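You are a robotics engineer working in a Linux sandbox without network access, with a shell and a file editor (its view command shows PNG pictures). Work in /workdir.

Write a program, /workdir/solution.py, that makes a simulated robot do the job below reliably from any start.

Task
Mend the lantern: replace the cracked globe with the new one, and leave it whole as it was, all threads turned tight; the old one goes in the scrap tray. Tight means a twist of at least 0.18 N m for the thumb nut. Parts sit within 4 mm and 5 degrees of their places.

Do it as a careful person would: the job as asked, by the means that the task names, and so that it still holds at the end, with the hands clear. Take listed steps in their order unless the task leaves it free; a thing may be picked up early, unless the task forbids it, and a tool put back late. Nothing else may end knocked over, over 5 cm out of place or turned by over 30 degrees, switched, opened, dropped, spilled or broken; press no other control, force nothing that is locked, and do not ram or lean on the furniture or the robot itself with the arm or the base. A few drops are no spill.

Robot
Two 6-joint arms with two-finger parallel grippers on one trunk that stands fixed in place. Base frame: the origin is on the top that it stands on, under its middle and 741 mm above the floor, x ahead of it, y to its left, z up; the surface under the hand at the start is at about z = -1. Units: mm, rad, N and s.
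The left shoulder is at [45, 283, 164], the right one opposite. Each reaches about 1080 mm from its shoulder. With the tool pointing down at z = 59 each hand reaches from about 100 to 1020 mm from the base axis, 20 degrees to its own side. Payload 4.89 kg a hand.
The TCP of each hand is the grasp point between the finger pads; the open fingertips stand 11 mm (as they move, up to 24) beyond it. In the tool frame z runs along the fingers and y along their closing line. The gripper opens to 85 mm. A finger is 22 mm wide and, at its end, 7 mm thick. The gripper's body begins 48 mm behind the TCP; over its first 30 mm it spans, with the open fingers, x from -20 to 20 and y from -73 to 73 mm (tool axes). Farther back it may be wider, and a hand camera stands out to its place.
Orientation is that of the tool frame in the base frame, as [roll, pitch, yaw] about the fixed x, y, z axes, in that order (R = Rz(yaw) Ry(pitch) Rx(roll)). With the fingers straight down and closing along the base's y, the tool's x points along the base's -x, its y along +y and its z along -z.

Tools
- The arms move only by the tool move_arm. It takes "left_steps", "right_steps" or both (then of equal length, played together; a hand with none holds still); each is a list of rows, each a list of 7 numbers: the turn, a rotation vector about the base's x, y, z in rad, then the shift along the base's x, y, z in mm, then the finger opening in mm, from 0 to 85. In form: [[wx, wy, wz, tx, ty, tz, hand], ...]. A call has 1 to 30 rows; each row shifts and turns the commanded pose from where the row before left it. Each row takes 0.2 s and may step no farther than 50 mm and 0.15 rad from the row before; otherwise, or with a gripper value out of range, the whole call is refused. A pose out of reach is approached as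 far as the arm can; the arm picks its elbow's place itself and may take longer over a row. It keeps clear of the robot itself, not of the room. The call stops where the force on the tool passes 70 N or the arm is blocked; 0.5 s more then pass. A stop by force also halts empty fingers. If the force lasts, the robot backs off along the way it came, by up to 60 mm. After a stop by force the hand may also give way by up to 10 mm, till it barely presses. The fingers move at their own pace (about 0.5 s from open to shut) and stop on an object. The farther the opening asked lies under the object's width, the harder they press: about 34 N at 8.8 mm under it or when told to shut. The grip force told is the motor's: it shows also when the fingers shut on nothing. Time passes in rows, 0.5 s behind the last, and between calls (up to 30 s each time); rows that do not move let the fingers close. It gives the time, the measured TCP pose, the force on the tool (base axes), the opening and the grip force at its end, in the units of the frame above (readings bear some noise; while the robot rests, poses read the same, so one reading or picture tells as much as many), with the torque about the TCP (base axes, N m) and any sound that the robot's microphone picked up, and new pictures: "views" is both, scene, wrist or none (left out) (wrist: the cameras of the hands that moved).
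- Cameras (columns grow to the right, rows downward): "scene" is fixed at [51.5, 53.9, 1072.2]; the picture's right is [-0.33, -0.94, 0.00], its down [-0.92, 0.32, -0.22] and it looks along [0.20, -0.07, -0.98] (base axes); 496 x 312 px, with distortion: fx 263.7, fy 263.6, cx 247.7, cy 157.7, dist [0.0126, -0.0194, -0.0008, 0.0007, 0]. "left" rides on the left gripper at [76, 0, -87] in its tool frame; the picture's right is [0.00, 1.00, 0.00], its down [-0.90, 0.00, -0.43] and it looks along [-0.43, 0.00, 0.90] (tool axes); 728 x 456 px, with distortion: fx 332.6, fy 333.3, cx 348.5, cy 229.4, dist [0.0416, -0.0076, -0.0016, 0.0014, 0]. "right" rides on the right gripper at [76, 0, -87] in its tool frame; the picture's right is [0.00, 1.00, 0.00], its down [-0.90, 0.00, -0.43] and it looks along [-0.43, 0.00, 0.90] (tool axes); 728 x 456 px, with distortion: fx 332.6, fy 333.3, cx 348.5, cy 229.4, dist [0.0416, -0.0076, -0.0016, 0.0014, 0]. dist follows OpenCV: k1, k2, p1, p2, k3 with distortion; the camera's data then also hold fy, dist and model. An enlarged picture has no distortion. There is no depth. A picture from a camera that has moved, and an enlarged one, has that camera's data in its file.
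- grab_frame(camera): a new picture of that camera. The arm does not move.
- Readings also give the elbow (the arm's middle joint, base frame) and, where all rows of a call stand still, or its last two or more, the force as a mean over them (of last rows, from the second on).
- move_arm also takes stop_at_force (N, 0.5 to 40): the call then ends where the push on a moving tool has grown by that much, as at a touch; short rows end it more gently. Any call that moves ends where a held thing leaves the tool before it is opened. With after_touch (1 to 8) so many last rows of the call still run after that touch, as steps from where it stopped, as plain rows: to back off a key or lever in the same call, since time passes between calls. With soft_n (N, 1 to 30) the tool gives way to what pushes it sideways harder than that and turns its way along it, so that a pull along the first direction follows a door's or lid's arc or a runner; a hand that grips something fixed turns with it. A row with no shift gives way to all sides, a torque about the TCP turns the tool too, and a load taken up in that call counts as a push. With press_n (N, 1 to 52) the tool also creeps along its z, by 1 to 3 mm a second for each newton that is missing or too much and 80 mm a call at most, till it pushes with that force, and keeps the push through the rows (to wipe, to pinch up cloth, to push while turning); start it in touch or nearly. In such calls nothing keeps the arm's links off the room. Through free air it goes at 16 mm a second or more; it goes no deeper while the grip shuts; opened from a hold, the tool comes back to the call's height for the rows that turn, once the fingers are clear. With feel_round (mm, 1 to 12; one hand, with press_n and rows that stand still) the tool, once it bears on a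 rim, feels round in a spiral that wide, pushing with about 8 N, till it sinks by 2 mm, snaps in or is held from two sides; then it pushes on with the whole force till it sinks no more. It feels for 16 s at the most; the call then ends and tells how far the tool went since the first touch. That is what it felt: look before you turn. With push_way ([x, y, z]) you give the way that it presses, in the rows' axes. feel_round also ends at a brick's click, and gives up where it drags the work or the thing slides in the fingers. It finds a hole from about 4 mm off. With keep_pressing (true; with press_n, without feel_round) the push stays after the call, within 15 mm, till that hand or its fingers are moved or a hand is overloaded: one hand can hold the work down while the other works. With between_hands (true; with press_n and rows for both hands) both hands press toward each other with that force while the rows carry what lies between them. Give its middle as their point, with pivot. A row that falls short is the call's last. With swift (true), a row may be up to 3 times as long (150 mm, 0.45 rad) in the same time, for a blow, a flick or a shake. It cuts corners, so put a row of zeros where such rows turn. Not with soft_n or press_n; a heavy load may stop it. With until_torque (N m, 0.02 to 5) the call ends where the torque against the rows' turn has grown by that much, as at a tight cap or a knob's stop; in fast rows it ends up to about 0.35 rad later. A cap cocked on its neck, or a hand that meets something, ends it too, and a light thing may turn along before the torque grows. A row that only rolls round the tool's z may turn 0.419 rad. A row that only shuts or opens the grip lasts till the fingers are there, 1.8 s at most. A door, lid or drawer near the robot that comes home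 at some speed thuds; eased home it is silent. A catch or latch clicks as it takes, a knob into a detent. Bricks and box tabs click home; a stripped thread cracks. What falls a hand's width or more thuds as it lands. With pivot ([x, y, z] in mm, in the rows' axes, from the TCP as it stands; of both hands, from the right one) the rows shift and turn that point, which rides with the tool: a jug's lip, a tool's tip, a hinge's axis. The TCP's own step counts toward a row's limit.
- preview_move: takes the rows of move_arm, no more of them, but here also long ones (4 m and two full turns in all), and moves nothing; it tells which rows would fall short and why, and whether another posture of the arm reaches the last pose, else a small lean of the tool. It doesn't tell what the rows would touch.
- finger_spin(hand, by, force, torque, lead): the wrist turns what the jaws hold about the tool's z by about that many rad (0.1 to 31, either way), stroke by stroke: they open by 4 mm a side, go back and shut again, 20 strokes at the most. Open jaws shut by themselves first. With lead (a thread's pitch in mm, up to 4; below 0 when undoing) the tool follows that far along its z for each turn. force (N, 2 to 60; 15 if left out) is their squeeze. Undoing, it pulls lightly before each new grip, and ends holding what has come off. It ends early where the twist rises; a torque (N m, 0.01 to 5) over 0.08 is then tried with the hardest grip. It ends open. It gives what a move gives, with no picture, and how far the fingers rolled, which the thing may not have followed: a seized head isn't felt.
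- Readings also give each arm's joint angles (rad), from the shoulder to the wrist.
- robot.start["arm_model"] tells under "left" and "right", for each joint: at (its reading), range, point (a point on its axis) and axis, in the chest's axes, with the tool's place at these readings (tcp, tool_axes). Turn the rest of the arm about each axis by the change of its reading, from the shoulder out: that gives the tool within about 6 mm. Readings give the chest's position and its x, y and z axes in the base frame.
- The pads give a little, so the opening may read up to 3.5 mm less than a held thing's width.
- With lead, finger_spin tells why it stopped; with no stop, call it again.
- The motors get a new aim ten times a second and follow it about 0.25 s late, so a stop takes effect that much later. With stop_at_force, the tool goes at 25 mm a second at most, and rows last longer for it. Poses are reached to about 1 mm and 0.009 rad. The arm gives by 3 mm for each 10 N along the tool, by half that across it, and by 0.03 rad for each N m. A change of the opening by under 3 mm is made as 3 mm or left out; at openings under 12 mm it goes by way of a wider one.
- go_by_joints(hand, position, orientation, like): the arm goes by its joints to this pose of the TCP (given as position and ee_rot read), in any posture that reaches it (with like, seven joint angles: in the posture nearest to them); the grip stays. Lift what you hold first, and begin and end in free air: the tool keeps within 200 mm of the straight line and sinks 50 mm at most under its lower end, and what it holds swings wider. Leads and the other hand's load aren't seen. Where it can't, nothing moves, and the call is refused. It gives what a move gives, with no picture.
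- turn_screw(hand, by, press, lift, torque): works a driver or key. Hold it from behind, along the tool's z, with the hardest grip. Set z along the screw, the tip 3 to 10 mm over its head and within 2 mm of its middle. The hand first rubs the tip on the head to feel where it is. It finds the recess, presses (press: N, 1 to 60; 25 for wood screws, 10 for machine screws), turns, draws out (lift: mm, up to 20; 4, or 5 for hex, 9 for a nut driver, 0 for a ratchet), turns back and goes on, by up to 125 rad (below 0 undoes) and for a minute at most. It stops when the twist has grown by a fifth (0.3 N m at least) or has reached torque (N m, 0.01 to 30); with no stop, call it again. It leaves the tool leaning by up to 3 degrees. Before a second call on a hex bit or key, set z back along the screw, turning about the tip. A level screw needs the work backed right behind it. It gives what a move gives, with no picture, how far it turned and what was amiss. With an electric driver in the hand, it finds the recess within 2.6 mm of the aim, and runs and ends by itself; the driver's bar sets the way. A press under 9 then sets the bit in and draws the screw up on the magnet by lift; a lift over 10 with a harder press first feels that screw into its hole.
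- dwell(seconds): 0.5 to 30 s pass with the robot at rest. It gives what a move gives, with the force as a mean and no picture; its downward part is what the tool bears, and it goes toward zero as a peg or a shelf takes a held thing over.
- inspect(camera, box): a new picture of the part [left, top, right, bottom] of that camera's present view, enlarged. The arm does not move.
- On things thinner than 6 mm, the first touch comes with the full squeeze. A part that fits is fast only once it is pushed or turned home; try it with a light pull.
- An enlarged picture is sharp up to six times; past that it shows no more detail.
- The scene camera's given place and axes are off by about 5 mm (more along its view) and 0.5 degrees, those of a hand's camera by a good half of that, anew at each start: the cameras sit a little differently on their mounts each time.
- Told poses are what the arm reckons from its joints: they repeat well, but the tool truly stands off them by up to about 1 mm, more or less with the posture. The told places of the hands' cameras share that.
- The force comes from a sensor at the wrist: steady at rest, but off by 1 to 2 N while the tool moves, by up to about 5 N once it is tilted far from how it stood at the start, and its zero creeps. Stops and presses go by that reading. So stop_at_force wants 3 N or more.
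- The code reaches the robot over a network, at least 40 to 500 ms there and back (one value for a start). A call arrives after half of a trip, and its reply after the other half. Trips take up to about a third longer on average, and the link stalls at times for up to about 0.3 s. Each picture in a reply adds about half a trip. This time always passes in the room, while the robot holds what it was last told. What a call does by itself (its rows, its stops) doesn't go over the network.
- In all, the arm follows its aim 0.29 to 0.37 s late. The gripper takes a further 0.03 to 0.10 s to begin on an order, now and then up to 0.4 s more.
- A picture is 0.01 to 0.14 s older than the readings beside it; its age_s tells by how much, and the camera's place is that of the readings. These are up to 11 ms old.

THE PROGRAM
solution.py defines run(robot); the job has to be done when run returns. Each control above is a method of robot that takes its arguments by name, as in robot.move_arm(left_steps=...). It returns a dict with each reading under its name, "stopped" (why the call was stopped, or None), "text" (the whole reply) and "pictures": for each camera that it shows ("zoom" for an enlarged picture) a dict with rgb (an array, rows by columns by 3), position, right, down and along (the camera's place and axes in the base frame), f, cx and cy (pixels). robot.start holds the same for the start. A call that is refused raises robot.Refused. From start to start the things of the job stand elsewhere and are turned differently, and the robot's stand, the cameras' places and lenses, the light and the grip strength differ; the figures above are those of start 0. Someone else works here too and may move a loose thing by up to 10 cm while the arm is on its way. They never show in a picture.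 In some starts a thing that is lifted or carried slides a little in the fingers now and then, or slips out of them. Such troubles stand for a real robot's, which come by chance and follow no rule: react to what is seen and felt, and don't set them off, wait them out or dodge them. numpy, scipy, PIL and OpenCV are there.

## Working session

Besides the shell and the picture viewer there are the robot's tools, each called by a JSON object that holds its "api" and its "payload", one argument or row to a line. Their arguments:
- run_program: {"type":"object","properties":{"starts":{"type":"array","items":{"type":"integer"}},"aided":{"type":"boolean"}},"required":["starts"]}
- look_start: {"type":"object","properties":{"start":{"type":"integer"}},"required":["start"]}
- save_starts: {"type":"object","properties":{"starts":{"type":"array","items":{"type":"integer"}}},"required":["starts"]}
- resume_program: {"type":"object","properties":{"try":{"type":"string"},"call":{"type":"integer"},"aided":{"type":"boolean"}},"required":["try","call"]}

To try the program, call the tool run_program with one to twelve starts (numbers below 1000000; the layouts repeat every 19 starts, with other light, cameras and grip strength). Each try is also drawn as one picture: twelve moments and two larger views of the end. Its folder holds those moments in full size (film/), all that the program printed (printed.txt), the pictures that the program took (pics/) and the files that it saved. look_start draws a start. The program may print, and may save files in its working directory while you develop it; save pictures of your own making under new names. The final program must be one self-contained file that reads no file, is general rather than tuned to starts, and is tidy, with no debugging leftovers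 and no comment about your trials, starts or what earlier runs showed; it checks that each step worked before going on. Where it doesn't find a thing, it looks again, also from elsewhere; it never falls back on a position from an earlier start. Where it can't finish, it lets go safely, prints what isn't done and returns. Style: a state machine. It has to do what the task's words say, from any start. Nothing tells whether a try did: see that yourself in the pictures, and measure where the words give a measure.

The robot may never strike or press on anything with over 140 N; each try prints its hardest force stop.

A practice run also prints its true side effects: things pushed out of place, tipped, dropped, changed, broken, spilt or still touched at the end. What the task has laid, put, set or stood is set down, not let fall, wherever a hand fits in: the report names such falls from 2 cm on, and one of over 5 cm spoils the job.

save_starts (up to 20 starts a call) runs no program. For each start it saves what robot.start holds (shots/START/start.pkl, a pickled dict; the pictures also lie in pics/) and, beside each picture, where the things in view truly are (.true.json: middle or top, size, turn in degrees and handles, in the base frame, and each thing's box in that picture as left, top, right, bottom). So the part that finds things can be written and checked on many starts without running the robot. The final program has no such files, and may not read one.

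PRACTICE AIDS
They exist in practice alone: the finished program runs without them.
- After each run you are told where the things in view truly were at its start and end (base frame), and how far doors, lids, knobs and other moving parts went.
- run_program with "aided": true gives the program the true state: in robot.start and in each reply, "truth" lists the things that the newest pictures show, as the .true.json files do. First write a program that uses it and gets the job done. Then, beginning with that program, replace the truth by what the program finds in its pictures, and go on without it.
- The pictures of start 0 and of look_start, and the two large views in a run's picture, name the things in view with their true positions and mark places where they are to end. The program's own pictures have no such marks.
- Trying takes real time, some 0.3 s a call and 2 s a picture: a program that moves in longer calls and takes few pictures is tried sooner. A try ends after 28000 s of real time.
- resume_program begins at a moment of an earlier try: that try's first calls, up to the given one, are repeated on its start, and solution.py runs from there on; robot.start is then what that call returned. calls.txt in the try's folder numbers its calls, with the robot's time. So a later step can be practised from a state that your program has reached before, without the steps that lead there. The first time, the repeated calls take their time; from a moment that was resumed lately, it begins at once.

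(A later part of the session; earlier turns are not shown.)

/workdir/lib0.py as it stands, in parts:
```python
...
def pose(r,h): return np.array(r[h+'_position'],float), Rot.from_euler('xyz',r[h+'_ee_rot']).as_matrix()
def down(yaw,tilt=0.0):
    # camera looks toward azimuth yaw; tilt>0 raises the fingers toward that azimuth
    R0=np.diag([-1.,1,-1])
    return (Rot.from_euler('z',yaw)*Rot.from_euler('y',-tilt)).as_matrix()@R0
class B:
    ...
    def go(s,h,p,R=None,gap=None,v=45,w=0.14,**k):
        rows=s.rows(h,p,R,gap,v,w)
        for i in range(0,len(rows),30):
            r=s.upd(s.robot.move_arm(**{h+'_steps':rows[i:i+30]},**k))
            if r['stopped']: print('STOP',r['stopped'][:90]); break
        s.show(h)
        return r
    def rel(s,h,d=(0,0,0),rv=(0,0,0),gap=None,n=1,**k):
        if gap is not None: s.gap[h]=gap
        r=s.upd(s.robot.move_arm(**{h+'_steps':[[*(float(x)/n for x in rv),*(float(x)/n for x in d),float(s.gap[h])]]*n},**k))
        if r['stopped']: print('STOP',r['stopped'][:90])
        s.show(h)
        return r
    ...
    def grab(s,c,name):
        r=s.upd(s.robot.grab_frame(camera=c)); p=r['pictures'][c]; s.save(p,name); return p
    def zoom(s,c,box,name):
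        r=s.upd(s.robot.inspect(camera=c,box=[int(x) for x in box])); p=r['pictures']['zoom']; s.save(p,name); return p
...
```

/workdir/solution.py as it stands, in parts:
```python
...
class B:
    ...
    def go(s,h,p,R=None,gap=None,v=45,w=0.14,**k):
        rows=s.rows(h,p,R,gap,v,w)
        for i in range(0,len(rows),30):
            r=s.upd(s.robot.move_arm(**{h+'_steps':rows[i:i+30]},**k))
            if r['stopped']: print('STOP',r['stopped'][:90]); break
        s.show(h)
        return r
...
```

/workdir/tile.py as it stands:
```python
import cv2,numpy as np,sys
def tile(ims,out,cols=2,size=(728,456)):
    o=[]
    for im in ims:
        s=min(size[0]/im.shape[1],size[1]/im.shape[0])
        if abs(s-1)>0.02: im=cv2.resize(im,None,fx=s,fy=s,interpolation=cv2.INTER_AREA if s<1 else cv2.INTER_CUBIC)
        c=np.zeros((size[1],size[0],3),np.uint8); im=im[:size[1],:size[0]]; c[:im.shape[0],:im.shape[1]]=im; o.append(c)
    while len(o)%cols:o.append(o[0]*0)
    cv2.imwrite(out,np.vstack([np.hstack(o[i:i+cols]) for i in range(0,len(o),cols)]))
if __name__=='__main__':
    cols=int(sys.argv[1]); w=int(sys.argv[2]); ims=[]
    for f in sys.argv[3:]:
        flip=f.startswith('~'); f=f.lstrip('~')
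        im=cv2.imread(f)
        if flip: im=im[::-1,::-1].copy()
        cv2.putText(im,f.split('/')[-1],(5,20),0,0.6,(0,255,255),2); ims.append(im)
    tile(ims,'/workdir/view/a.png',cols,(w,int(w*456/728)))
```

```bash
cd /workdir && python3 - <<'E'
import pickle,glob,numpy as np
for f in sorted(glob.glob('shots/*/start.pkl'))[:35:3]:
    st=pickle.load(open(f,'rb')); m=st['arm_model']
    o=[]
    for h in('left','right'):
        from lib0 import pose
        p,R=pose(st,h); c=st['pictures'][h]
        o+= [m[h]['point'][0], round(float((np.array(m[h]['tcp'])-m[h]['point'][0])@m[h]['axis'][1]),1), (R.T@(c['position']-p)).round(1), (R.T@c['along']).round(3)]
    print(f,st['chest position'],*o)
print({k:(type(v),getattr(v,'shape',v)) for k,v in c.items()})
E
cat lib0.py > solution.py && cat >> solution.py <<'E'
BASE={'left':np.array([60,420.]),'right':np.array([60,-420.])}
OFF={'left':-134,'right':134}
def heading(h,p):
    d=np.array(p[:2])-BASE[h]
    return np.arctan2(d[1],d[0])-np.arcsin(OFF[h]/np.linalg.norm(d))
class D(B):
    def show(s,h): pass
    def save(s,pic,name):
        pic=dict(pic); pic['read']={k:v for k,v in s.r.items() if k.startswith(('left','right'))}; pic['truth']=dict(s.truth)
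        pic['rgb']=cv2.imencode('.png',pic['rgb'])[1]
        pickle.dump(pic,open(name+'.pkl','wb'))
    def twist(s,h,t):
        j=s.r[h+'_joint angles'][-1]*(1 if h=='left' else -1)
        s.rel(h,rv=(0,0,t-j),n=int(abs(t-j)/0.4)+1)
    def shot(s,h,X,rad,name):
        s.rel(h)
        p,R=pose(s.r,h); d=R.T@(np.array(X)-p)-[76,0,-87]
        z=d@[-.43,0,.903]; u=348.5+332.6*d[1]/z; v=229.4+333*(d@[-.903,0,-.43])/z; r=rad*333/z
        s.zoom(h,[max(0,u-r*1.6),max(0,v-r),min(728,u+r*1.6),min(456,v+r)],name)
def run(robot):
    b=D(robot)
    idle=lambda h:b.go(h,[170,310 if h=='left' else -310,660],down(0,-0.25))
    for h in('left','right'): idle(h); b.rel(h)
    for h in('left','right'): b.zoom(h,[0,0,728,456],'sv_'+h)
    b.grab('scene','sv_scene')
    h='right'
    b.go(h,[270,0,500],down(0,-0.3)); b.rel(h); b.zoom(h,[0,0,728,456],'sv_mid')
    z0=b.truth['hire lantern']['foot_top_z'][0]
    L=np.r_[b.truth['hire lantern']['centre'][:2],z0]
    for h in('right','left'):
        b.go(h,L+[0,0,330],down(heading(h,L)))
        n=0
        for z,t,off in((330,-2.4,0),(330,-0.8,70),(330,0.8,0),(330,2.4,70),(240,2.1,0),(240,0,0),(240,-2.1,0)):
            b.twist(h,t); yaw=b.r[h+'_ee_rot'][2]+np.pi
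            q=L+[off*np.cos(yaw),off*np.sin(yaw),z]
            b.go(h,q,down(yaw),v=30)
            e=np.linalg.norm(pose(b.r,h)[0]-q)
            if e>3: print('short',h,n,e)
            b.shot(h,L+[0,0,165],65,'cal_%s_%d'%(h,n)); n+=1
            if off: b.go(h,L+[0,0,330])
        b.rel(h,gap=0); b.rel(h,n=3)
        r=b.rel(h,(0,0,-16),n=16,stop_at_force=4); b.rel(h,n=2)
        print('touch',h,r[h+'_position'][2]-z0,r[h+'_ft_force'],b.r[h+'_position'][2]-z0,b.r[h+'_ft_force'])
        pickle.dump((r[h+'_position'],r[h+'_ft_force'],b.r[h+'_position'],b.r[h+'_ft_force']),open('touch_%s.pkl'%h,'wb'))
        if h=='right':
            for d in(-1,-1,0,0,0):
                r=b.rel(h,(0,0,d)); print((round(r[h+'_position'][2]-z0,1),r[h+'_ft_force'][2]),end='')
        b.rel(h,(0,0,20),n=3); b.go(h,L+[0,0,350],gap=85); b.twist(h,0); idle(h)
E
```

```text
shots/0/start.pkl [-0.2, 0.2, 164.0] [60.0, 420.0, 0.0] -134.2 [ 76.3   0.  -87. ] [-0.43  -0.001  0.903] [60.0, -420.0, 0.0] 134.0 [ 75.4   0.1 -85.8] [-0.43   0.001  0.903]
shots/1006/start.pkl [-0.2, -0.2, 164.0] [60.0, 420.0, 0.0] -134.1 [ 76.7  -0.  -87.1] [-0.43  -0.001  0.903] [60.0, -420.0, 0.0] 133.2 [ 75.9   0.2 -85.8] [-0.431 -0.001  0.903]
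shots/12/start.pkl [0.0, 0.1, 164.0] [60.0, 420.0, 0.0] -134.0 [ 76.3  -0.4 -87.3] [-0.43   0.002  0.903] [60.0, -420.0, 0.0] 134.1 [ 75.6  -0.1 -85.8] [-0.43   0.001  0.903]
shots/15/start.pkl [0.0, 0.1, 163.9] [60.0, 420.0, 0.0] -134.1 [ 76.4  -0.  -87.4] [-0.43  -0.     0.903] [60.0, -420.0, 0.0] 133.9 [ 75.7  -0.2 -85.9] [-0.431 -0.     0.902]
shots/18/start.pkl [-0.0, 0.1, 164.1] [60.0, 420.0, 0.0] -133.8 [ 76.6   0.1 -87.1] [-0.43  -0.     0.903] [60.0, -420.0, 0.0] 134.0 [ 75.8   0.3 -85.7] [-0.431  0.001  0.903]
shots/20/start.pkl [-0.0, 0.0, 164.0] [60.0, 420.0, 0.0] -134.1 [ 76.5  -0.2 -87.2] [-0.431 -0.001  0.902] [60.0, -420.0, 0.0] 134.5 [ 75.6   0.3 -86.2] [-0.43   0.001  0.903]
shots/22/start.pkl [0.3, -0.0, 164.0] [60.0, 420.0, 0.0] -134.0 [ 76.3  -0.  -87.3] [-0.431 -0.001  0.902] [60.0, -420.0, 0.0] 134.0 [ 75.7  -0.  -85.9] [-0.432 -0.001  0.902]
shots/3/start.pkl [0.1, -0.0, 164.0] [60.0, 420.0, 0.0] -134.0 [ 76.4  -0.1 -87.4] [-0.431  0.     0.903] [60.0, -420.0, 0.0] 133.5 [ 75.8   0.  -85.8] [-0.431  0.     0.902]
shots/40009/start.pkl [-0.3, 0.1, 164.0] [60.0, 420.0, 0.0] -134.1 [ 76.5   0.2 -87.2] [-0.43  -0.001  0.903] [60.0, -420.0, 0.0] 134.1 [ 75.8   0.3 -85.8] [-0.429  0.     0.903]
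shots/500010/start.pkl [0.1, -0.0, 164.1] [60.0, 420.0, 0.0] -133.9 [ 76.6  -0.  -86.9] [-0.431 -0.002  0.902] [60.0, -420.0, 0.0] 134.1 [ 75.7   0.1 -85.9] [-0.431 -0.001  0.902]
shots/65/start.pkl [0.1, 0.0, 164.2] [60.0, 420.0, 0.0] -134.0 [ 76.4  -0.1 -87.2] [-0.43   0.     0.903] [60.0, -420.0, 0.0] 133.7 [ 75.7   0.1 -85.7] [-0.43  -0.001  0.903]
shots/85/start.pkl [-0.1, 0.1, 163.8] [60.0, 420.0, 0.0] -134.1 [ 76.5  -0.1 -87.3] [-0.43  -0.     0.903] [60.0, -420.0, 0.0] 134.2 [ 76.   -0.2 -85.1] [-0.431  0.002  0.903]
{'position': (<class 'numpy.ndarray'>, (3,)), 'right': (<class 'numpy.ndarray'>, (3,)), 'down': (<class 'numpy.ndarray'>, (3,)), 'along': (<class 'numpy.ndarray'>, (3,)), 'f': (<class 'float'>, 332.6), 'cx': (<class 'float'>, 348.5), 'cy': (<class 'float'>, 229.4), 'fy': (<class 'float'>, 333.3), 'dist': (<class 'numpy.ndarray'>, (5,)), 'model': (<class 'str'>, 'radial'), 'age_s': (<class 'float'>, 0.106), 'rgb': (<class 'numpy.ndarray'>, (456, 728, 3))}
```

{"api": "run_program", "payload": {
  "starts": [19,20,21,22,23,24,25,26,27,28],
  "aided": true
}}

```text
start 19: the program ran to its end; ended at 113 s after 93 calls; force stops 0; side effects: none; picture: runs/014_start19/film.png
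truly, at the start (base frame, mm): hire lantern middle [175.0, 16.0, 94.0], turned -162.0 degrees; new globe middle [149.0, -140.0, 30.0], turned -3.0 degrees; lantern hood middle [175.0, 16.0, 165.0], turned -162.0 degrees; thumb nut middle [175.0, 16.0, 190.0], turned -162.0 degrees; scrap tray inside top [302.0, 171.0, -3.0], turned -101.0 degrees; lantern leaflet middle [559.0, -100.0, 125.0], turned -106.0 degrees
truly, at the end (base frame, mm): hire lantern middle [175.0, 16.0, 94.0], turned -162.0 degrees; new globe middle [149.0, -140.0, 30.0], turned -3.0 degrees; lantern hood middle [175.0, 16.0, 165.0], turned -162.0 degrees; thumb nut middle [175.0, 16.0, 190.0], turned -162.0 degrees; cracked globe middle [175.0, 16.0, 110.0], turned -162.0 degrees; scrap tray inside top [302.0, 171.0, -3.0], turned -101.0 degrees
STOP stopped in row 15 (right hand): the force on the tool changed by as much as was asked; the
touch right 227.9 [0.5, 0.1, 0.7] 227.8 [0.4, 0.1, 0.6]
(227.8, 2.9)(227.8, 5.8)(227.8, 5.5)(227.8, 5.5)(227.8, 5.6)STOP stopped in row 14 (left hand): the force on the tool changed by as much as was asked; the 
touch left 228.4 [0.3, -1.0, 0.4] 228.4 [0.1, -0.5, 0.1]

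start 20: the program ran to its end; ended at 106 s after 93 calls; force stops 0; side effects: none; picture: runs/014_start20/film.png
truly, at the start (base frame, mm): hire lantern middle [394.0, -97.0, 99.0], turned -143.0 degrees; new globe middle [169.0, -38.0, 35.0], turned -151.0 degrees; lantern hood middle [394.0, -97.0, 170.0], turned -143.0 degrees; thumb nut middle [394.0, -97.0, 195.0], turned -143.0 degrees; cracked globe middle [394.0, -97.0, 115.0], turned -143.0 degrees; scrap tray inside top [319.0, 242.0, 2.0], turned -95.0 degrees
truly, at the end (base frame, mm): hire lantern middle [394.0, -97.0, 99.0], turned -143.0 degrees; new globe middle [169.0, -38.0, 35.0], turned -151.0 degrees; lantern hood middle [394.0, -97.0, 170.0], turned -143.0 degrees; thumb nut middle [394.0, -97.0, 195.0], turned -143.0 degrees; cracked globe middle [394.0, -97.0, 115.0], turned -143.0 degrees; scrap tray inside top [319.0, 242.0, 2.0], turned -95.0 degrees
STOP stopped in row 15 (right hand): the force on the tool changed by as much as was asked; the
touch right 228.6 [0.3, 0.6, -0.3] 228.6 [0.3, 0.6, -0.5]
(228.5, 1.7)(228.5, 4.3)(228.5, 4.5)(228.5, 4.0)(228.5, 4.0)STOP stopped in row 15 (left hand): the force on the tool changed by as much as was asked; the 
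touch left 228.3 [-0.1, 0.1, 0.6] 228.3 [0.0, 0.2, 0.3]

start 21: the program ran to its end; ended at 134 s after 93 calls; force stops 0; side effects: none; picture: runs/014_start21/film.png
truly, at the start (base frame, mm): hire lantern middle [195.0, 64.0, 93.0], turned -129.0 degrees; new globe middle [96.0, -190.0, 29.0], turned -146.0 degrees; lantern hood middle [195.0, 64.0, 164.0], turned -129.0 degrees; thumb nut middle [195.0, 64.0, 189.0], turned -129.0 degrees; cracked globe middle [195.0, 64.0, 109.0], turned -129.0 degrees; scrap tray inside top [274.0, 269.0, -4.0], turned -98.0 degrees; lantern leaflet middle [482.0, 62.0, 125.0], turned -115.0 degrees; scrap tray middle [274.0, 269.0, 7.0], turned -98.0 degrees
truly, at the end (base frame, mm): hire lantern middle [195.0, 64.0, 93.0], turned -129.0 degrees; new globe middle [96.0, -190.0, 29.0], turned -146.0 degrees; lantern hood middle [195.0, 64.0, 164.0], turned -129.0 degrees; thumb nut middle [195.0, 64.0, 189.0], turned -129.0 degrees; cracked globe middle [195.0, 64.0, 109.0], turned -129.0 degrees; scrap tray inside top [274.0, 269.0, -4.0], turned -98.0 degrees
STOP stopped in row 13 (right hand): the force on the tool changed by as much as was asked; the
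touch right 228.7 [0.1, -0.4, 0.0] 228.7 [0.1, -0.2, -0.2]
(228.7, 2.5)(228.7, 5.1)(228.7, 4.9)(228.7, 4.8)(228.7, 4.9)STOP stopped in row 15 (left hand): the force on the tool changed by as much as was asked; the 
touch left 228.2 [0.0, 0.6, 0.7] 228.2 [0.0, 0.4, 0.5]

start 22: the program ran to its end; ended at 120 s after 93 calls; force stops 0; side effects: none; picture: runs/014_start22/film.png
truly, at the start (base frame, mm): hire lantern middle [165.0, -57.0, 94.0], turned -112.0 degrees; new globe middle [360.0, -10.0, 30.0], turned 65.0 degrees; lantern hood middle [165.0, -57.0, 164.0], turned -112.0 degrees; thumb nut middle [165.0, -57.0, 189.0], turned -112.0 degrees; scrap tray inside top [313.0, 241.0, -4.0], turned -98.0 degrees; lantern leaflet middle [624.0, 72.0, 125.0], turned -109.0 degrees; scrap tray middle [313.0, 241.0, 7.0], turned -98.0 degrees
truly, at the end (base frame, mm): hire lantern middle [165.0, -57.0, 94.0], turned -112.0 degrees; new globe middle [360.0, -10.0, 30.0], turned 65.0 degrees; lantern hood middle [165.0, -57.0, 164.0], turned -112.0 degrees; thumb nut middle [165.0, -57.0, 189.0], turned -112.0 degrees; cracked globe middle [165.0, -57.0, 110.0], turned -112.0 degrees; scrap tray inside top [313.0, 241.0, -4.0], turned -98.0 degrees
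STOP stopped in row 14 (right hand): the force on the tool changed by as much as was asked; the
touch right 229.4 [-0.1, -0.7, 1.3] 229.4 [-0.2, -0.4, 0.8]
(229.4, 3.4)(229.3, 5.9)(229.3, 6.1)(229.3, 6.0)(229.3, 6.0)STOP stopped in row 13 (left hand): the force on the tool changed by as much as was asked; the 
touch left 229.5 [0.8, 0.6, 0.6] 229.5 [0.8, 0.8, 0.4]

start 23: the program ran to its end; ended at 119 s after 93 calls; force stops 0; side effects: none; picture: runs/014_start23/film.png
truly, at the start (base frame, mm): hire lantern middle [274.0, -41.0, 94.0], turned -142.0 degrees; new globe middle [220.0, -255.0, 30.0], turned 0.0 degrees; lantern hood middle [274.0, -41.0, 165.0], turned -142.0 degrees; thumb nut middle [274.0, -41.0, 190.0], turned -142.0 degrees; cracked globe middle [274.0, -41.0, 110.0], turned -142.0 degrees; scrap tray inside top [213.0, 146.0, -3.0], turned -82.0 degrees; lantern leaflet middle [584.0, -112.0, 125.0], turned -87.0 degrees; scrap tray middle [213.0, 146.0, 8.0], turned -82.0 degrees; enamel mug middle [729.0, -508.0, 33.0], turned -76.0 degrees
truly, at the end (base frame, mm): hire lantern middle [274.0, -41.0, 94.0], turned -142.0 degrees; new globe middle [220.0, -255.0, 30.0], turned 0.0 degrees; lantern hood middle [274.0, -41.0, 165.0], turned -142.0 degrees; thumb nut middle [274.0, -41.0, 190.0], turned -142.0 degrees; cracked globe middle [274.0, -41.0, 110.0], turned -142.0 degrees; scrap tray inside top [213.0, 146.0, -3.0], turned -82.0 degrees
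STOP stopped in row 14 (right hand): the force on the tool changed by as much as was asked; the
touch right 228.9 [0.9, 0.1, 0.7] 228.9 [0.9, 0.1, -0.1]
(228.9, 2.6)(228.8, 4.9)(228.8, 5.0)(228.8, 5.2)(228.8, 5.1)STOP stopped in row 14 (left hand): the force on the tool changed by as much as was asked; the 
touch left 228.4 [-0.3, -0.1, -0.2] 228.4 [-0.2, -0.1, -0.3]

start 24: the program ran to its end; ended at 113 s after 93 calls; force stops 0; side effects: none; picture: runs/014_start24/film.png
truly, at the start (base frame, mm): new globe middle [236.0, -282.0, 31.0], turned 155.0 degrees; lantern hood middle [203.0, -76.0, 166.0], turned -84.0 degrees; thumb nut middle [203.0, -76.0, 191.0], turned -84.0 degrees; lantern leaflet middle [490.0, -136.0, 127.0], turned -95.0 degrees
truly, at the end (base frame, mm): hire lantern middle [203.0, -76.0, 95.0], turned -84.0 degrees; new globe middle [236.0, -282.0, 31.0], turned 155.0 degrees; lantern hood middle [203.0, -76.0, 166.0], turned -84.0 degrees; thumb nut middle [203.0, -76.0, 191.0], turned -84.0 degrees; cracked globe middle [203.0, -76.0, 111.0], turned -84.0 degrees; scrap tray inside top [213.0, 207.0, -2.0], turned -86.0 degrees
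STOP stopped in row 15 (right hand): the force on the tool changed by as much as was asked; the
touch right 228.7 [0.8, -0.3, 1.0] 228.7 [0.6, 0.1, 0.3]
(228.7, 3.1)(228.7, 5.8)(228.7, 5.6)(228.7, 5.6)(228.7, 5.6)STOP stopped in row 15 (left hand): the force on the tool changed by as much as was asked; the 
touch left 228.4 [0.7, -0.7, 0.7] 228.4 [0.7, -0.6, 0.4]

start 25: the program ran to its end; ended at 124 s after 93 calls; force stops 0; side effects: none; picture: runs/014_start25/film.png
truly, at the start (base frame, mm): hire lantern middle [153.0, -80.0, 96.0], turned -82.0 degrees; new globe middle [320.0, -59.0, 32.0], turned 54.0 degrees; lantern hood middle [153.0, -80.0, 166.0], turned -82.0 degrees; thumb nut middle [153.0, -80.0, 191.0], turned -82.0 degrees; scrap tray inside top [293.0, 154.0, -2.0], turned -97.0 degrees; lantern leaflet middle [520.0, -74.0, 127.0], turned -111.0 degrees
truly, at the end (base frame, mm): hire lantern middle [153.0, -80.0, 96.0], turned -82.0 degrees; new globe middle [320.0, -59.0, 32.0], turned 54.0 degrees; lantern hood middle [153.0, -80.0, 166.0], turned -82.0 degrees; thumb nut middle [153.0, -80.0, 191.0], turned -82.0 degrees; scrap tray inside top [293.0, 154.0, -2.0], turned -97.0 degrees
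STOP stopped in row 13 (right hand): the force on the tool changed by as much as was asked; the
touch right 229.1 [0.6, 0.6, 0.1] 229.2 [0.6, 0.4, -0.1]
(229.1, 2.3)(229.1, 5.6)(229.1, 5.4)(229.1, 5.2)(229.1, 5.1)STOP stopped in row 14 (left hand): the force on the tool changed by as much as was asked; the 
touch left 228.4 [0.8, 0.8, 0.9] 228.4 [0.8, 0.3, 0.7]

start 26: the program ran to its end; ended at 124 s after 93 calls; force stops 0; side effects: none; picture: runs/014_start26/film.png
truly, at the start (base frame, mm): hire lantern middle [203.0, 98.0, 100.0], turned -119.0 degrees; new globe middle [205.0, -189.0, 36.0], turned 165.0 degrees; lantern hood middle [203.0, 98.0, 171.0], turned -119.0 degrees; thumb nut middle [203.0, 98.0, 196.0], turned -119.0 degrees; scrap tray inside top [186.0, 275.0, 3.0], turned -76.0 degrees; lantern leaflet middle [480.0, 0.0, 132.0], turned -80.0 degrees; enamel mug middle [765.0, -324.0, 39.0], turned -70.0 degrees
truly, at the end (base frame, mm): hire lantern middle [203.0, 98.0, 100.0], turned -119.0 degrees; new globe middle [205.0, -189.0, 36.0], turned 165.0 degrees; lantern hood middle [203.0, 98.0, 171.0], turned -119.0 degrees; thumb nut middle [203.0, 98.0, 196.0], turned -119.0 degrees; cracked globe middle [203.0, 98.0, 116.0], turned -119.0 degrees; scrap tray inside top [186.0, 275.0, 3.0], turned -76.0 degrees
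STOP stopped in row 15 (right hand): the force on the tool changed by as much as was asked; the
touch right 228.6 [0.1, -0.7, 0.5] 228.6 [0.0, -0.5, 0.0]
(228.6, 2.3)(228.6, 4.9)(228.6, 4.9)(228.6, 4.9)(228.6, 4.8)STOP stopped in row 14 (left hand): the force on the tool changed by as much as was asked; the 
touch left 228.8 [0.4, -0.1, 1.5] 228.8 [0.2, 0.0, 1.3]

start 27: the program ran to its end; ended at 129 s after 93 calls; force stops 0; side effects: none; picture: runs/014_start27/film.png
truly, at the start (base frame, mm): hire lantern middle [287.0, -173.0, 93.0], turned 176.0 degrees; new globe middle [55.0, -138.0, 29.0], turned -141.0 degrees; lantern hood middle [287.0, -173.0, 164.0], turned 176.0 degrees; thumb nut middle [287.0, -173.0, 189.0], turned 176.0 degrees; cracked globe middle [287.0, -173.0, 109.0], turned 176.0 degrees; scrap tray inside top [300.0, 131.0, -4.0], turned -104.0 degrees; lantern leaflet middle [469.0, -204.0, 124.0], turned -102.0 degrees; enamel mug middle [537.0, -668.0, 32.0], turned -98.0 degrees
truly, at the end (base frame, mm): hire lantern middle [287.0, -173.0, 93.0], turned 176.0 degrees; new globe middle [55.0, -138.0, 29.0], turned -141.0 degrees; lantern hood middle [287.0, -173.0, 164.0], turned 176.0 degrees; thumb nut middle [287.0, -173.0, 189.0], turned 176.0 degrees; cracked globe middle [287.0, -173.0, 109.0], turned 176.0 degrees; scrap tray inside top [300.0, 131.0, -4.0], turned -104.0 degrees
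STOP stopped in row 13 (right hand): the force on the tool changed by as much as was asked; the
touch right 228.7 [0.2, -0.8, 1.8] 228.6 [0.0, -0.9, 1.7]
(228.6, 4.2)(228.6, 6.8)(228.6, 6.7)(228.6, 6.7)(228.6, 6.9)STOP stopped in row 14 (left hand): the force on the tool changed by as much as was asked; the 
touch left 229.0 [-0.4, -0.7, 0.5] 229.0 [-0.1, -1.0, 0.5]

start 28: the program ran to its end; ended at 143 s after 93 calls; force stops 0; side effects: none; picture: runs/014_start28/film.png
truly, at the start (base frame, mm): hire lantern middle [186.0, -14.0, 95.0], turned -118.0 degrees; new globe middle [391.0, 66.0, 31.0], turned 93.0 degrees; lantern hood middle [186.0, -14.0, 166.0], turned -118.0 degrees; thumb nut middle [186.0, -14.0, 191.0], turned -118.0 degrees; cracked globe middle [186.0, -14.0, 111.0], turned -118.0 degrees; scrap tray inside top [339.0, 232.0, -2.0], turned -102.0 degrees; lantern leaflet middle [604.0, -70.0, 126.0], turned -100.0 degrees
truly, at the end (base frame, mm): hire lantern middle [186.0, -14.0, 95.0], turned -118.0 degrees; new globe middle [391.0, 66.0, 31.0], turned 93.0 degrees; lantern hood middle [186.0, -14.0, 166.0], turned -118.0 degrees; thumb nut middle [186.0, -14.0, 191.0], turned -118.0 degrees; cracked globe middle [186.0, -14.0, 111.0], turned -118.0 degrees; scrap tray inside top [339.0, 232.0, -2.0], turned -102.0 degrees
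STOP stopped in row 14 (right hand): the force on the tool changed by as much as was asked; the
touch right 228.8 [0.0, -0.1, 0.4] 228.8 [0.1, 0.0, 0.3]
(228.7, 2.8)(228.7, 5.2)(228.7, 5.1)(228.7, 4.9)(228.7, 5.2)STOP stopped in row 14 (left hand): the force on the tool changed by as much as was asked; the 
touch left 228.4 [-0.1, 0.0, 0.8] 228.4 [0.1, -0.4, 0.6]
```

```bash
cd /workdir && sed -i "s/^        print('touch'.*$/        pass/; s/; print((round(r\[h+'_position'\]\[2\]-z0,1),r\[h+'_ft_force'\]\[2\]),end='')//; s/if r\['stopped'\]: print('STOP',r\['stopped'\]\[:90\])$/pass/" solution.py && python3 -c "import solution"
```

```text
(no output)
```

{"api": "run_program", "payload": {
  "starts": [29,30,31,32,33,34,35,36,37],
  "aided": true
}}

```text
start 29: the program ran to its end; ended at 112 s after 93 calls; force stops 0; side effects: none; picture: runs/015_start29/film.png
truly, at the start (base frame, mm): hire lantern middle [368.0, -61.0, 99.0], turned -103.0 degrees; new globe middle [221.0, -178.0, 35.0], turned -173.0 degrees; lantern hood middle [368.0, -61.0, 170.0], turned -103.0 degrees; thumb nut middle [368.0, -61.0, 195.0], turned -103.0 degrees; cracked globe middle [368.0, -61.0, 115.0], turned -103.0 degrees; scrap tray inside top [336.0, 151.0, 2.0], turned -100.0 degrees; lantern leaflet middle [547.0, -81.0, 130.0], turned -98.0 degrees; scrap tray middle [336.0, 151.0, 13.0], turned -100.0 degrees
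truly, at the end (base frame, mm): hire lantern middle [368.0, -61.0, 99.0], turned -103.0 degrees; new globe middle [221.0, -178.0, 35.0], turned -173.0 degrees; lantern hood middle [368.0, -61.0, 170.0], turned -103.0 degrees; thumb nut middle [368.0, -61.0, 195.0], turned -103.0 degrees; cracked globe middle [368.0, -61.0, 115.0], turned -103.0 degrees; scrap tray inside top [336.0, 151.0, 2.0], turned -100.0 degrees

start 30: the program ran to its end; ended at 103 s after 93 calls; force stops 0; side effects: none; picture: runs/015_start30/film.png
truly, at the start (base frame, mm): hire lantern middle [269.0, 121.0, 99.0], turned -101.0 degrees; new globe middle [333.0, -30.0, 35.0], turned -52.0 degrees; lantern hood middle [269.0, 121.0, 170.0], turned -101.0 degrees; thumb nut middle [269.0, 121.0, 195.0], turned -101.0 degrees; cracked globe middle [269.0, 121.0, 115.0], turned -101.0 degrees; lantern leaflet middle [598.0, 89.0, 130.0], turned -68.0 degrees
truly, at the end (base frame, mm): hire lantern middle [269.0, 121.0, 99.0], turned -101.0 degrees; new globe middle [333.0, -30.0, 35.0], turned -52.0 degrees; lantern hood middle [269.0, 121.0, 170.0], turned -101.0 degrees; thumb nut middle [269.0, 121.0, 195.0], turned -101.0 degrees; cracked globe middle [269.0, 121.0, 115.0], turned -101.0 degrees; scrap tray inside top [293.0, 292.0, 2.0], turned -89.0 degrees

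start 31: the program ran to its end; ended at 125 s after 93 calls; force stops 0; side effects: none; picture: runs/015_start31/film.png
truly, at the start (base frame, mm): hire lantern middle [330.0, -117.0, 97.0], turned -106.0 degrees; new globe middle [348.0, -302.0, 33.0], turned 84.0 degrees; lantern hood middle [330.0, -117.0, 168.0], turned -106.0 degrees; thumb nut middle [330.0, -117.0, 193.0], turned -106.0 degrees; cracked globe middle [330.0, -117.0, 113.0], turned -106.0 degrees; scrap tray inside top [310.0, 99.0, 0.0], turned -92.0 degrees
truly, at the end (base frame, mm): hire lantern middle [330.0, -117.0, 97.0], turned -106.0 degrees; new globe middle [348.0, -302.0, 33.0], turned 84.0 degrees; lantern hood middle [330.0, -117.0, 168.0], turned -106.0 degrees; thumb nut middle [330.0, -117.0, 193.0], turned -106.0 degrees; cracked globe middle [330.0, -117.0, 113.0], turned -106.0 degrees; scrap tray inside top [310.0, 99.0, 0.0], turned -92.0 degrees

start 32: the program ran to its end; ended at 124 s after 93 calls; force stops 0; side effects: none; picture: runs/015_start32/film.png
truly, at the start (base frame, mm): hire lantern middle [294.0, 56.0, 99.0], turned -168.0 degrees; new globe middle [270.0, -110.0, 35.0], turned -31.0 degrees; lantern hood middle [294.0, 56.0, 170.0], turned -168.0 degrees; thumb nut middle [294.0, 56.0, 195.0], turned -168.0 degrees; cracked globe middle [294.0, 56.0, 115.0], turned -168.0 degrees; scrap tray inside top [341.0, 252.0, 2.0], turned -99.0 degrees; lantern leaflet middle [637.0, -67.0, 130.0], turned -88.0 degrees
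truly, at the end (base frame, mm): hire lantern middle [294.0, 56.0, 99.0], turned -168.0 degrees; new globe middle [270.0, -110.0, 35.0], turned -31.0 degrees; lantern hood middle [294.0, 56.0, 170.0], turned -168.0 degrees; thumb nut middle [294.0, 56.0, 195.0], turned -168.0 degrees; cracked globe middle [294.0, 56.0, 115.0], turned -168.0 degrees; scrap tray inside top [341.0, 252.0, 2.0], turned -99.0 degrees

start 33: the program ran to its end; ended at 126 s after 93 calls; force stops 0; side effects: none; picture: runs/015_start33/film.png
truly, at the start (base frame, mm): hire lantern middle [245.0, -16.0, 96.0], turned -136.0 degrees; new globe middle [193.0, -225.0, 32.0], turned -95.0 degrees; lantern hood middle [245.0, -16.0, 167.0], turned -136.0 degrees; thumb nut middle [245.0, -16.0, 192.0], turned -136.0 degrees; scrap tray inside top [310.0, 155.0, -1.0], turned -104.0 degrees; lantern leaflet middle [475.0, -192.0, 127.0], turned -97.0 degrees; scrap tray middle [310.0, 155.0, 10.0], turned -104.0 degrees
truly, at the end (base frame, mm): hire lantern middle [245.0, -16.0, 96.0], turned -136.0 degrees; new globe middle [193.0, -225.0, 32.0], turned -95.0 degrees; lantern hood middle [245.0, -16.0, 167.0], turned -136.0 degrees; thumb nut middle [245.0, -16.0, 192.0], turned -136.0 degrees; cracked globe middle [245.0, -16.0, 112.0], turned -136.0 degrees; scrap tray inside top [310.0, 155.0, -1.0], turned -104.0 degrees

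start 34: the program ran to its end; ended at 116 s after 93 calls; force stops 0; side effects: none; picture: runs/015_start34/film.png
truly, at the start (base frame, mm): hire lantern middle [332.0, 147.0, 94.0], turned -72.0 degrees; new globe middle [109.0, -118.0, 30.0], turned 43.0 degrees; lantern hood middle [332.0, 147.0, 164.0], turned -72.0 degrees; thumb nut middle [332.0, 147.0, 189.0], turned -72.0 degrees; cracked globe middle [332.0, 147.0, 110.0], turned -72.0 degrees; lantern leaflet middle [574.0, 135.0, 125.0], turned -66.0 degrees
truly, at the end (base frame, mm): hire lantern middle [332.0, 147.0, 94.0], turned -72.0 degrees; new globe middle [109.0, -118.0, 30.0], turned 43.0 degrees; lantern hood middle [332.0, 147.0, 164.0], turned -72.0 degrees; thumb nut middle [332.0, 147.0, 189.0], turned -72.0 degrees; cracked globe middle [332.0, 147.0, 110.0], turned -72.0 degrees; scrap tray inside top [154.0, 96.0, -4.0], turned 103.0 degrees

start 35: the program ran to its end; ended at 105 s after 93 calls; force stops 0; side effects: none; picture: runs/015_start35/film.png
truly, at the start (base frame, mm): hire lantern middle [358.0, -83.0, 93.0], turned -71.0 degrees; lantern hood middle [358.0, -83.0, 164.0], turned -71.0 degrees; thumb nut middle [358.0, -83.0, 189.0], turned -71.0 degrees; cracked globe middle [358.0, -83.0, 109.0], turned -71.0 degrees; scrap tray inside top [318.0, 216.0, -4.0], turned -104.0 degrees; enamel mug middle [553.0, -584.0, 32.0], turned -98.0 degrees; lantern leaflet middle [600.0, -158.0, 124.0], turned -101.0 degrees; scrap tray middle [318.0, 216.0, 7.0], turned -104.0 degrees
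truly, at the end (base frame, mm): hire lantern middle [358.0, -83.0, 93.0], turned -71.0 degrees; new globe middle [157.0, -194.0, 29.0], turned -43.0 degrees; lantern hood middle [358.0, -83.0, 164.0], turned -71.0 degrees; thumb nut middle [358.0, -83.0, 189.0], turned -71.0 degrees; cracked globe middle [358.0, -83.0, 109.0], turned -71.0 degrees; scrap tray inside top [318.0, 216.0, -4.0], turned -104.0 degrees

start 36: the program ran to its end; ended at 121 s after 93 calls; force stops 0; side effects: none; picture: runs/015_start36/film.png
truly, at the start (base frame, mm): hire lantern middle [427.0, -56.0, 99.0], turned -108.0 degrees; new globe middle [329.0, 103.0, 35.0], turned 108.0 degrees; lantern hood middle [427.0, -56.0, 170.0], turned -108.0 degrees; thumb nut middle [427.0, -56.0, 195.0], turned -108.0 degrees; cracked globe middle [427.0, -56.0, 115.0], turned -108.0 degrees; scrap tray inside top [297.0, 252.0, 2.0], turned -92.0 degrees; lantern leaflet middle [623.0, -13.0, 130.0], turned -95.0 degrees
truly, at the end (base frame, mm): hire lantern middle [427.0, -56.0, 99.0], turned -108.0 degrees; new globe middle [329.0, 103.0, 35.0], turned 108.0 degrees; lantern hood middle [427.0, -56.0, 170.0], turned -108.0 degrees; thumb nut middle [427.0, -56.0, 195.0], turned -108.0 degrees; cracked globe middle [427.0, -55.0, 115.0], turned -108.0 degrees; scrap tray inside top [297.0, 252.0, 2.0], turned -92.0 degrees

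start 37: the program ran to its end; ended at 146 s after 93 calls; force stops 0; side effects: none; picture: runs/015_start37/film.png
truly, at the start (base frame, mm): hire lantern middle [248.0, -97.0, 95.0], turned -162.0 degrees; new globe middle [282.0, -364.0, 31.0], turned 34.0 degrees; lantern hood middle [248.0, -97.0, 165.0], turned -162.0 degrees; thumb nut middle [248.0, -97.0, 190.0], turned -162.0 degrees; cracked globe middle [248.0, -97.0, 111.0], turned -162.0 degrees; scrap tray inside top [227.0, 119.0, -3.0], turned -91.0 degrees; lantern leaflet middle [464.0, 10.0, 126.0], turned -83.0 degrees; enamel mug middle [634.0, -608.0, 33.0], turned -85.0 degrees
truly, at the end (base frame, mm): hire lantern middle [248.0, -97.0, 95.0], turned -162.0 degrees; new globe middle [282.0, -364.0, 31.0], turned 34.0 degrees; lantern hood middle [248.0, -97.0, 165.0], turned -162.0 degrees; thumb nut middle [248.0, -97.0, 190.0], turned -162.0 degrees; cracked globe middle [248.0, -97.0, 111.0], turned -162.0 degrees; scrap tray inside top [227.0, 119.0, -3.0], turned -91.0 degrees
```

```bash
cd /workdir && cat > dv.py <<'E'
import pickle,cv2,numpy as np,glob,os
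from tile import tile
def load(f):
    p=pickle.load(open(f if f.endswith('.pkl') else f+'.pkl','rb'))
    if p['rgb'].ndim<3: p['rgb']=cv2.imdecode(p['rgb'],1)
    return p
def show(ims,cols=4,w=480,labels=None,flip=True):
    o=[]
    for i,im in enumerate(ims):
        im=np.clip(im,0,255).astype(np.uint8)
        im=cv2.cvtColor(im,cv2.COLOR_GRAY2BGR) if im.ndim==2 else im[:,:,::-1]
        im=(im[::-1,::-1] if flip else im).copy()
        if labels: cv2.putText(im,str(labels[i]),(5,int(28*im.shape[1]/728)),0,0.9*im.shape[1]/728,(0,255,255),2)
        o.append(im)
    tile(o,'/workdir/view/a.png',cols,(w,int(w*456/728)))
CAL=sorted(glob.glob('/workdir/runs/01[45]_start*'))
E
python3 -c "
from dv import *
show([load(d+'/sv_right')['rgb'] for d in CAL],4,490,[d[-2:] for d in CAL])"
```

```text
(no output)
```

View /workdir/view/a.png

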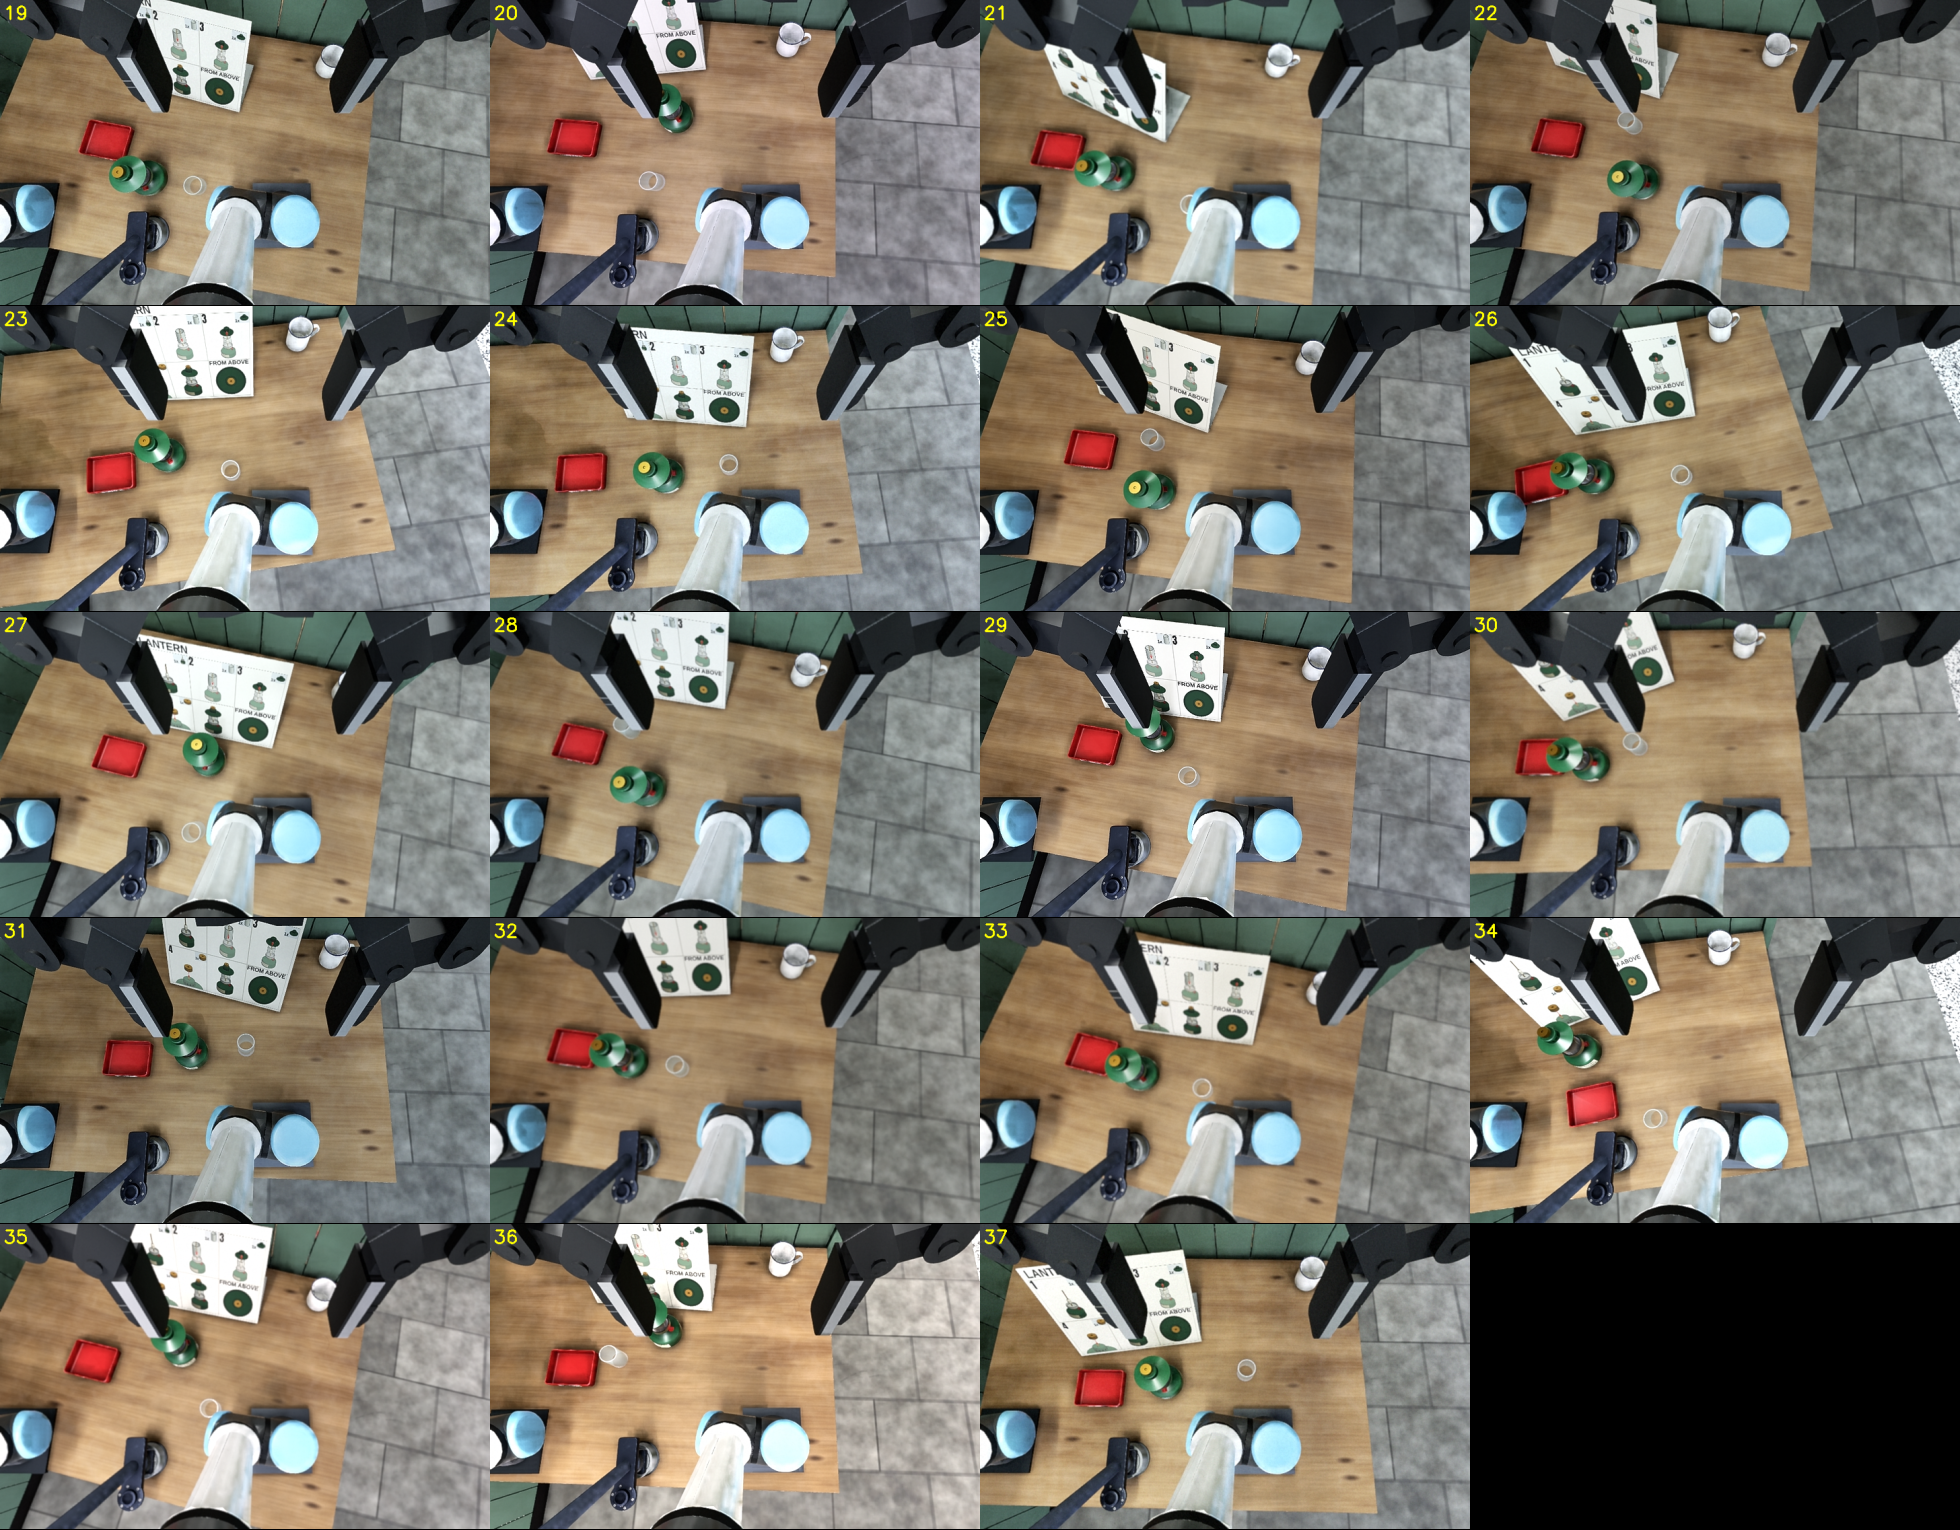

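```bash
cd /workdir && python3 -c "
from dv import *
N=['sv_mid','sv_scene']+['cal_right_%d'%i for i in (0,1,4,5)]
D=[CAL[i] for i in (2,12,15)]
show([load(d+'/'+n)['rgb'] for d in D for n in N],6,330,[d[-2:]+n for d in D for n in N])"
```

```text
(no output)
```

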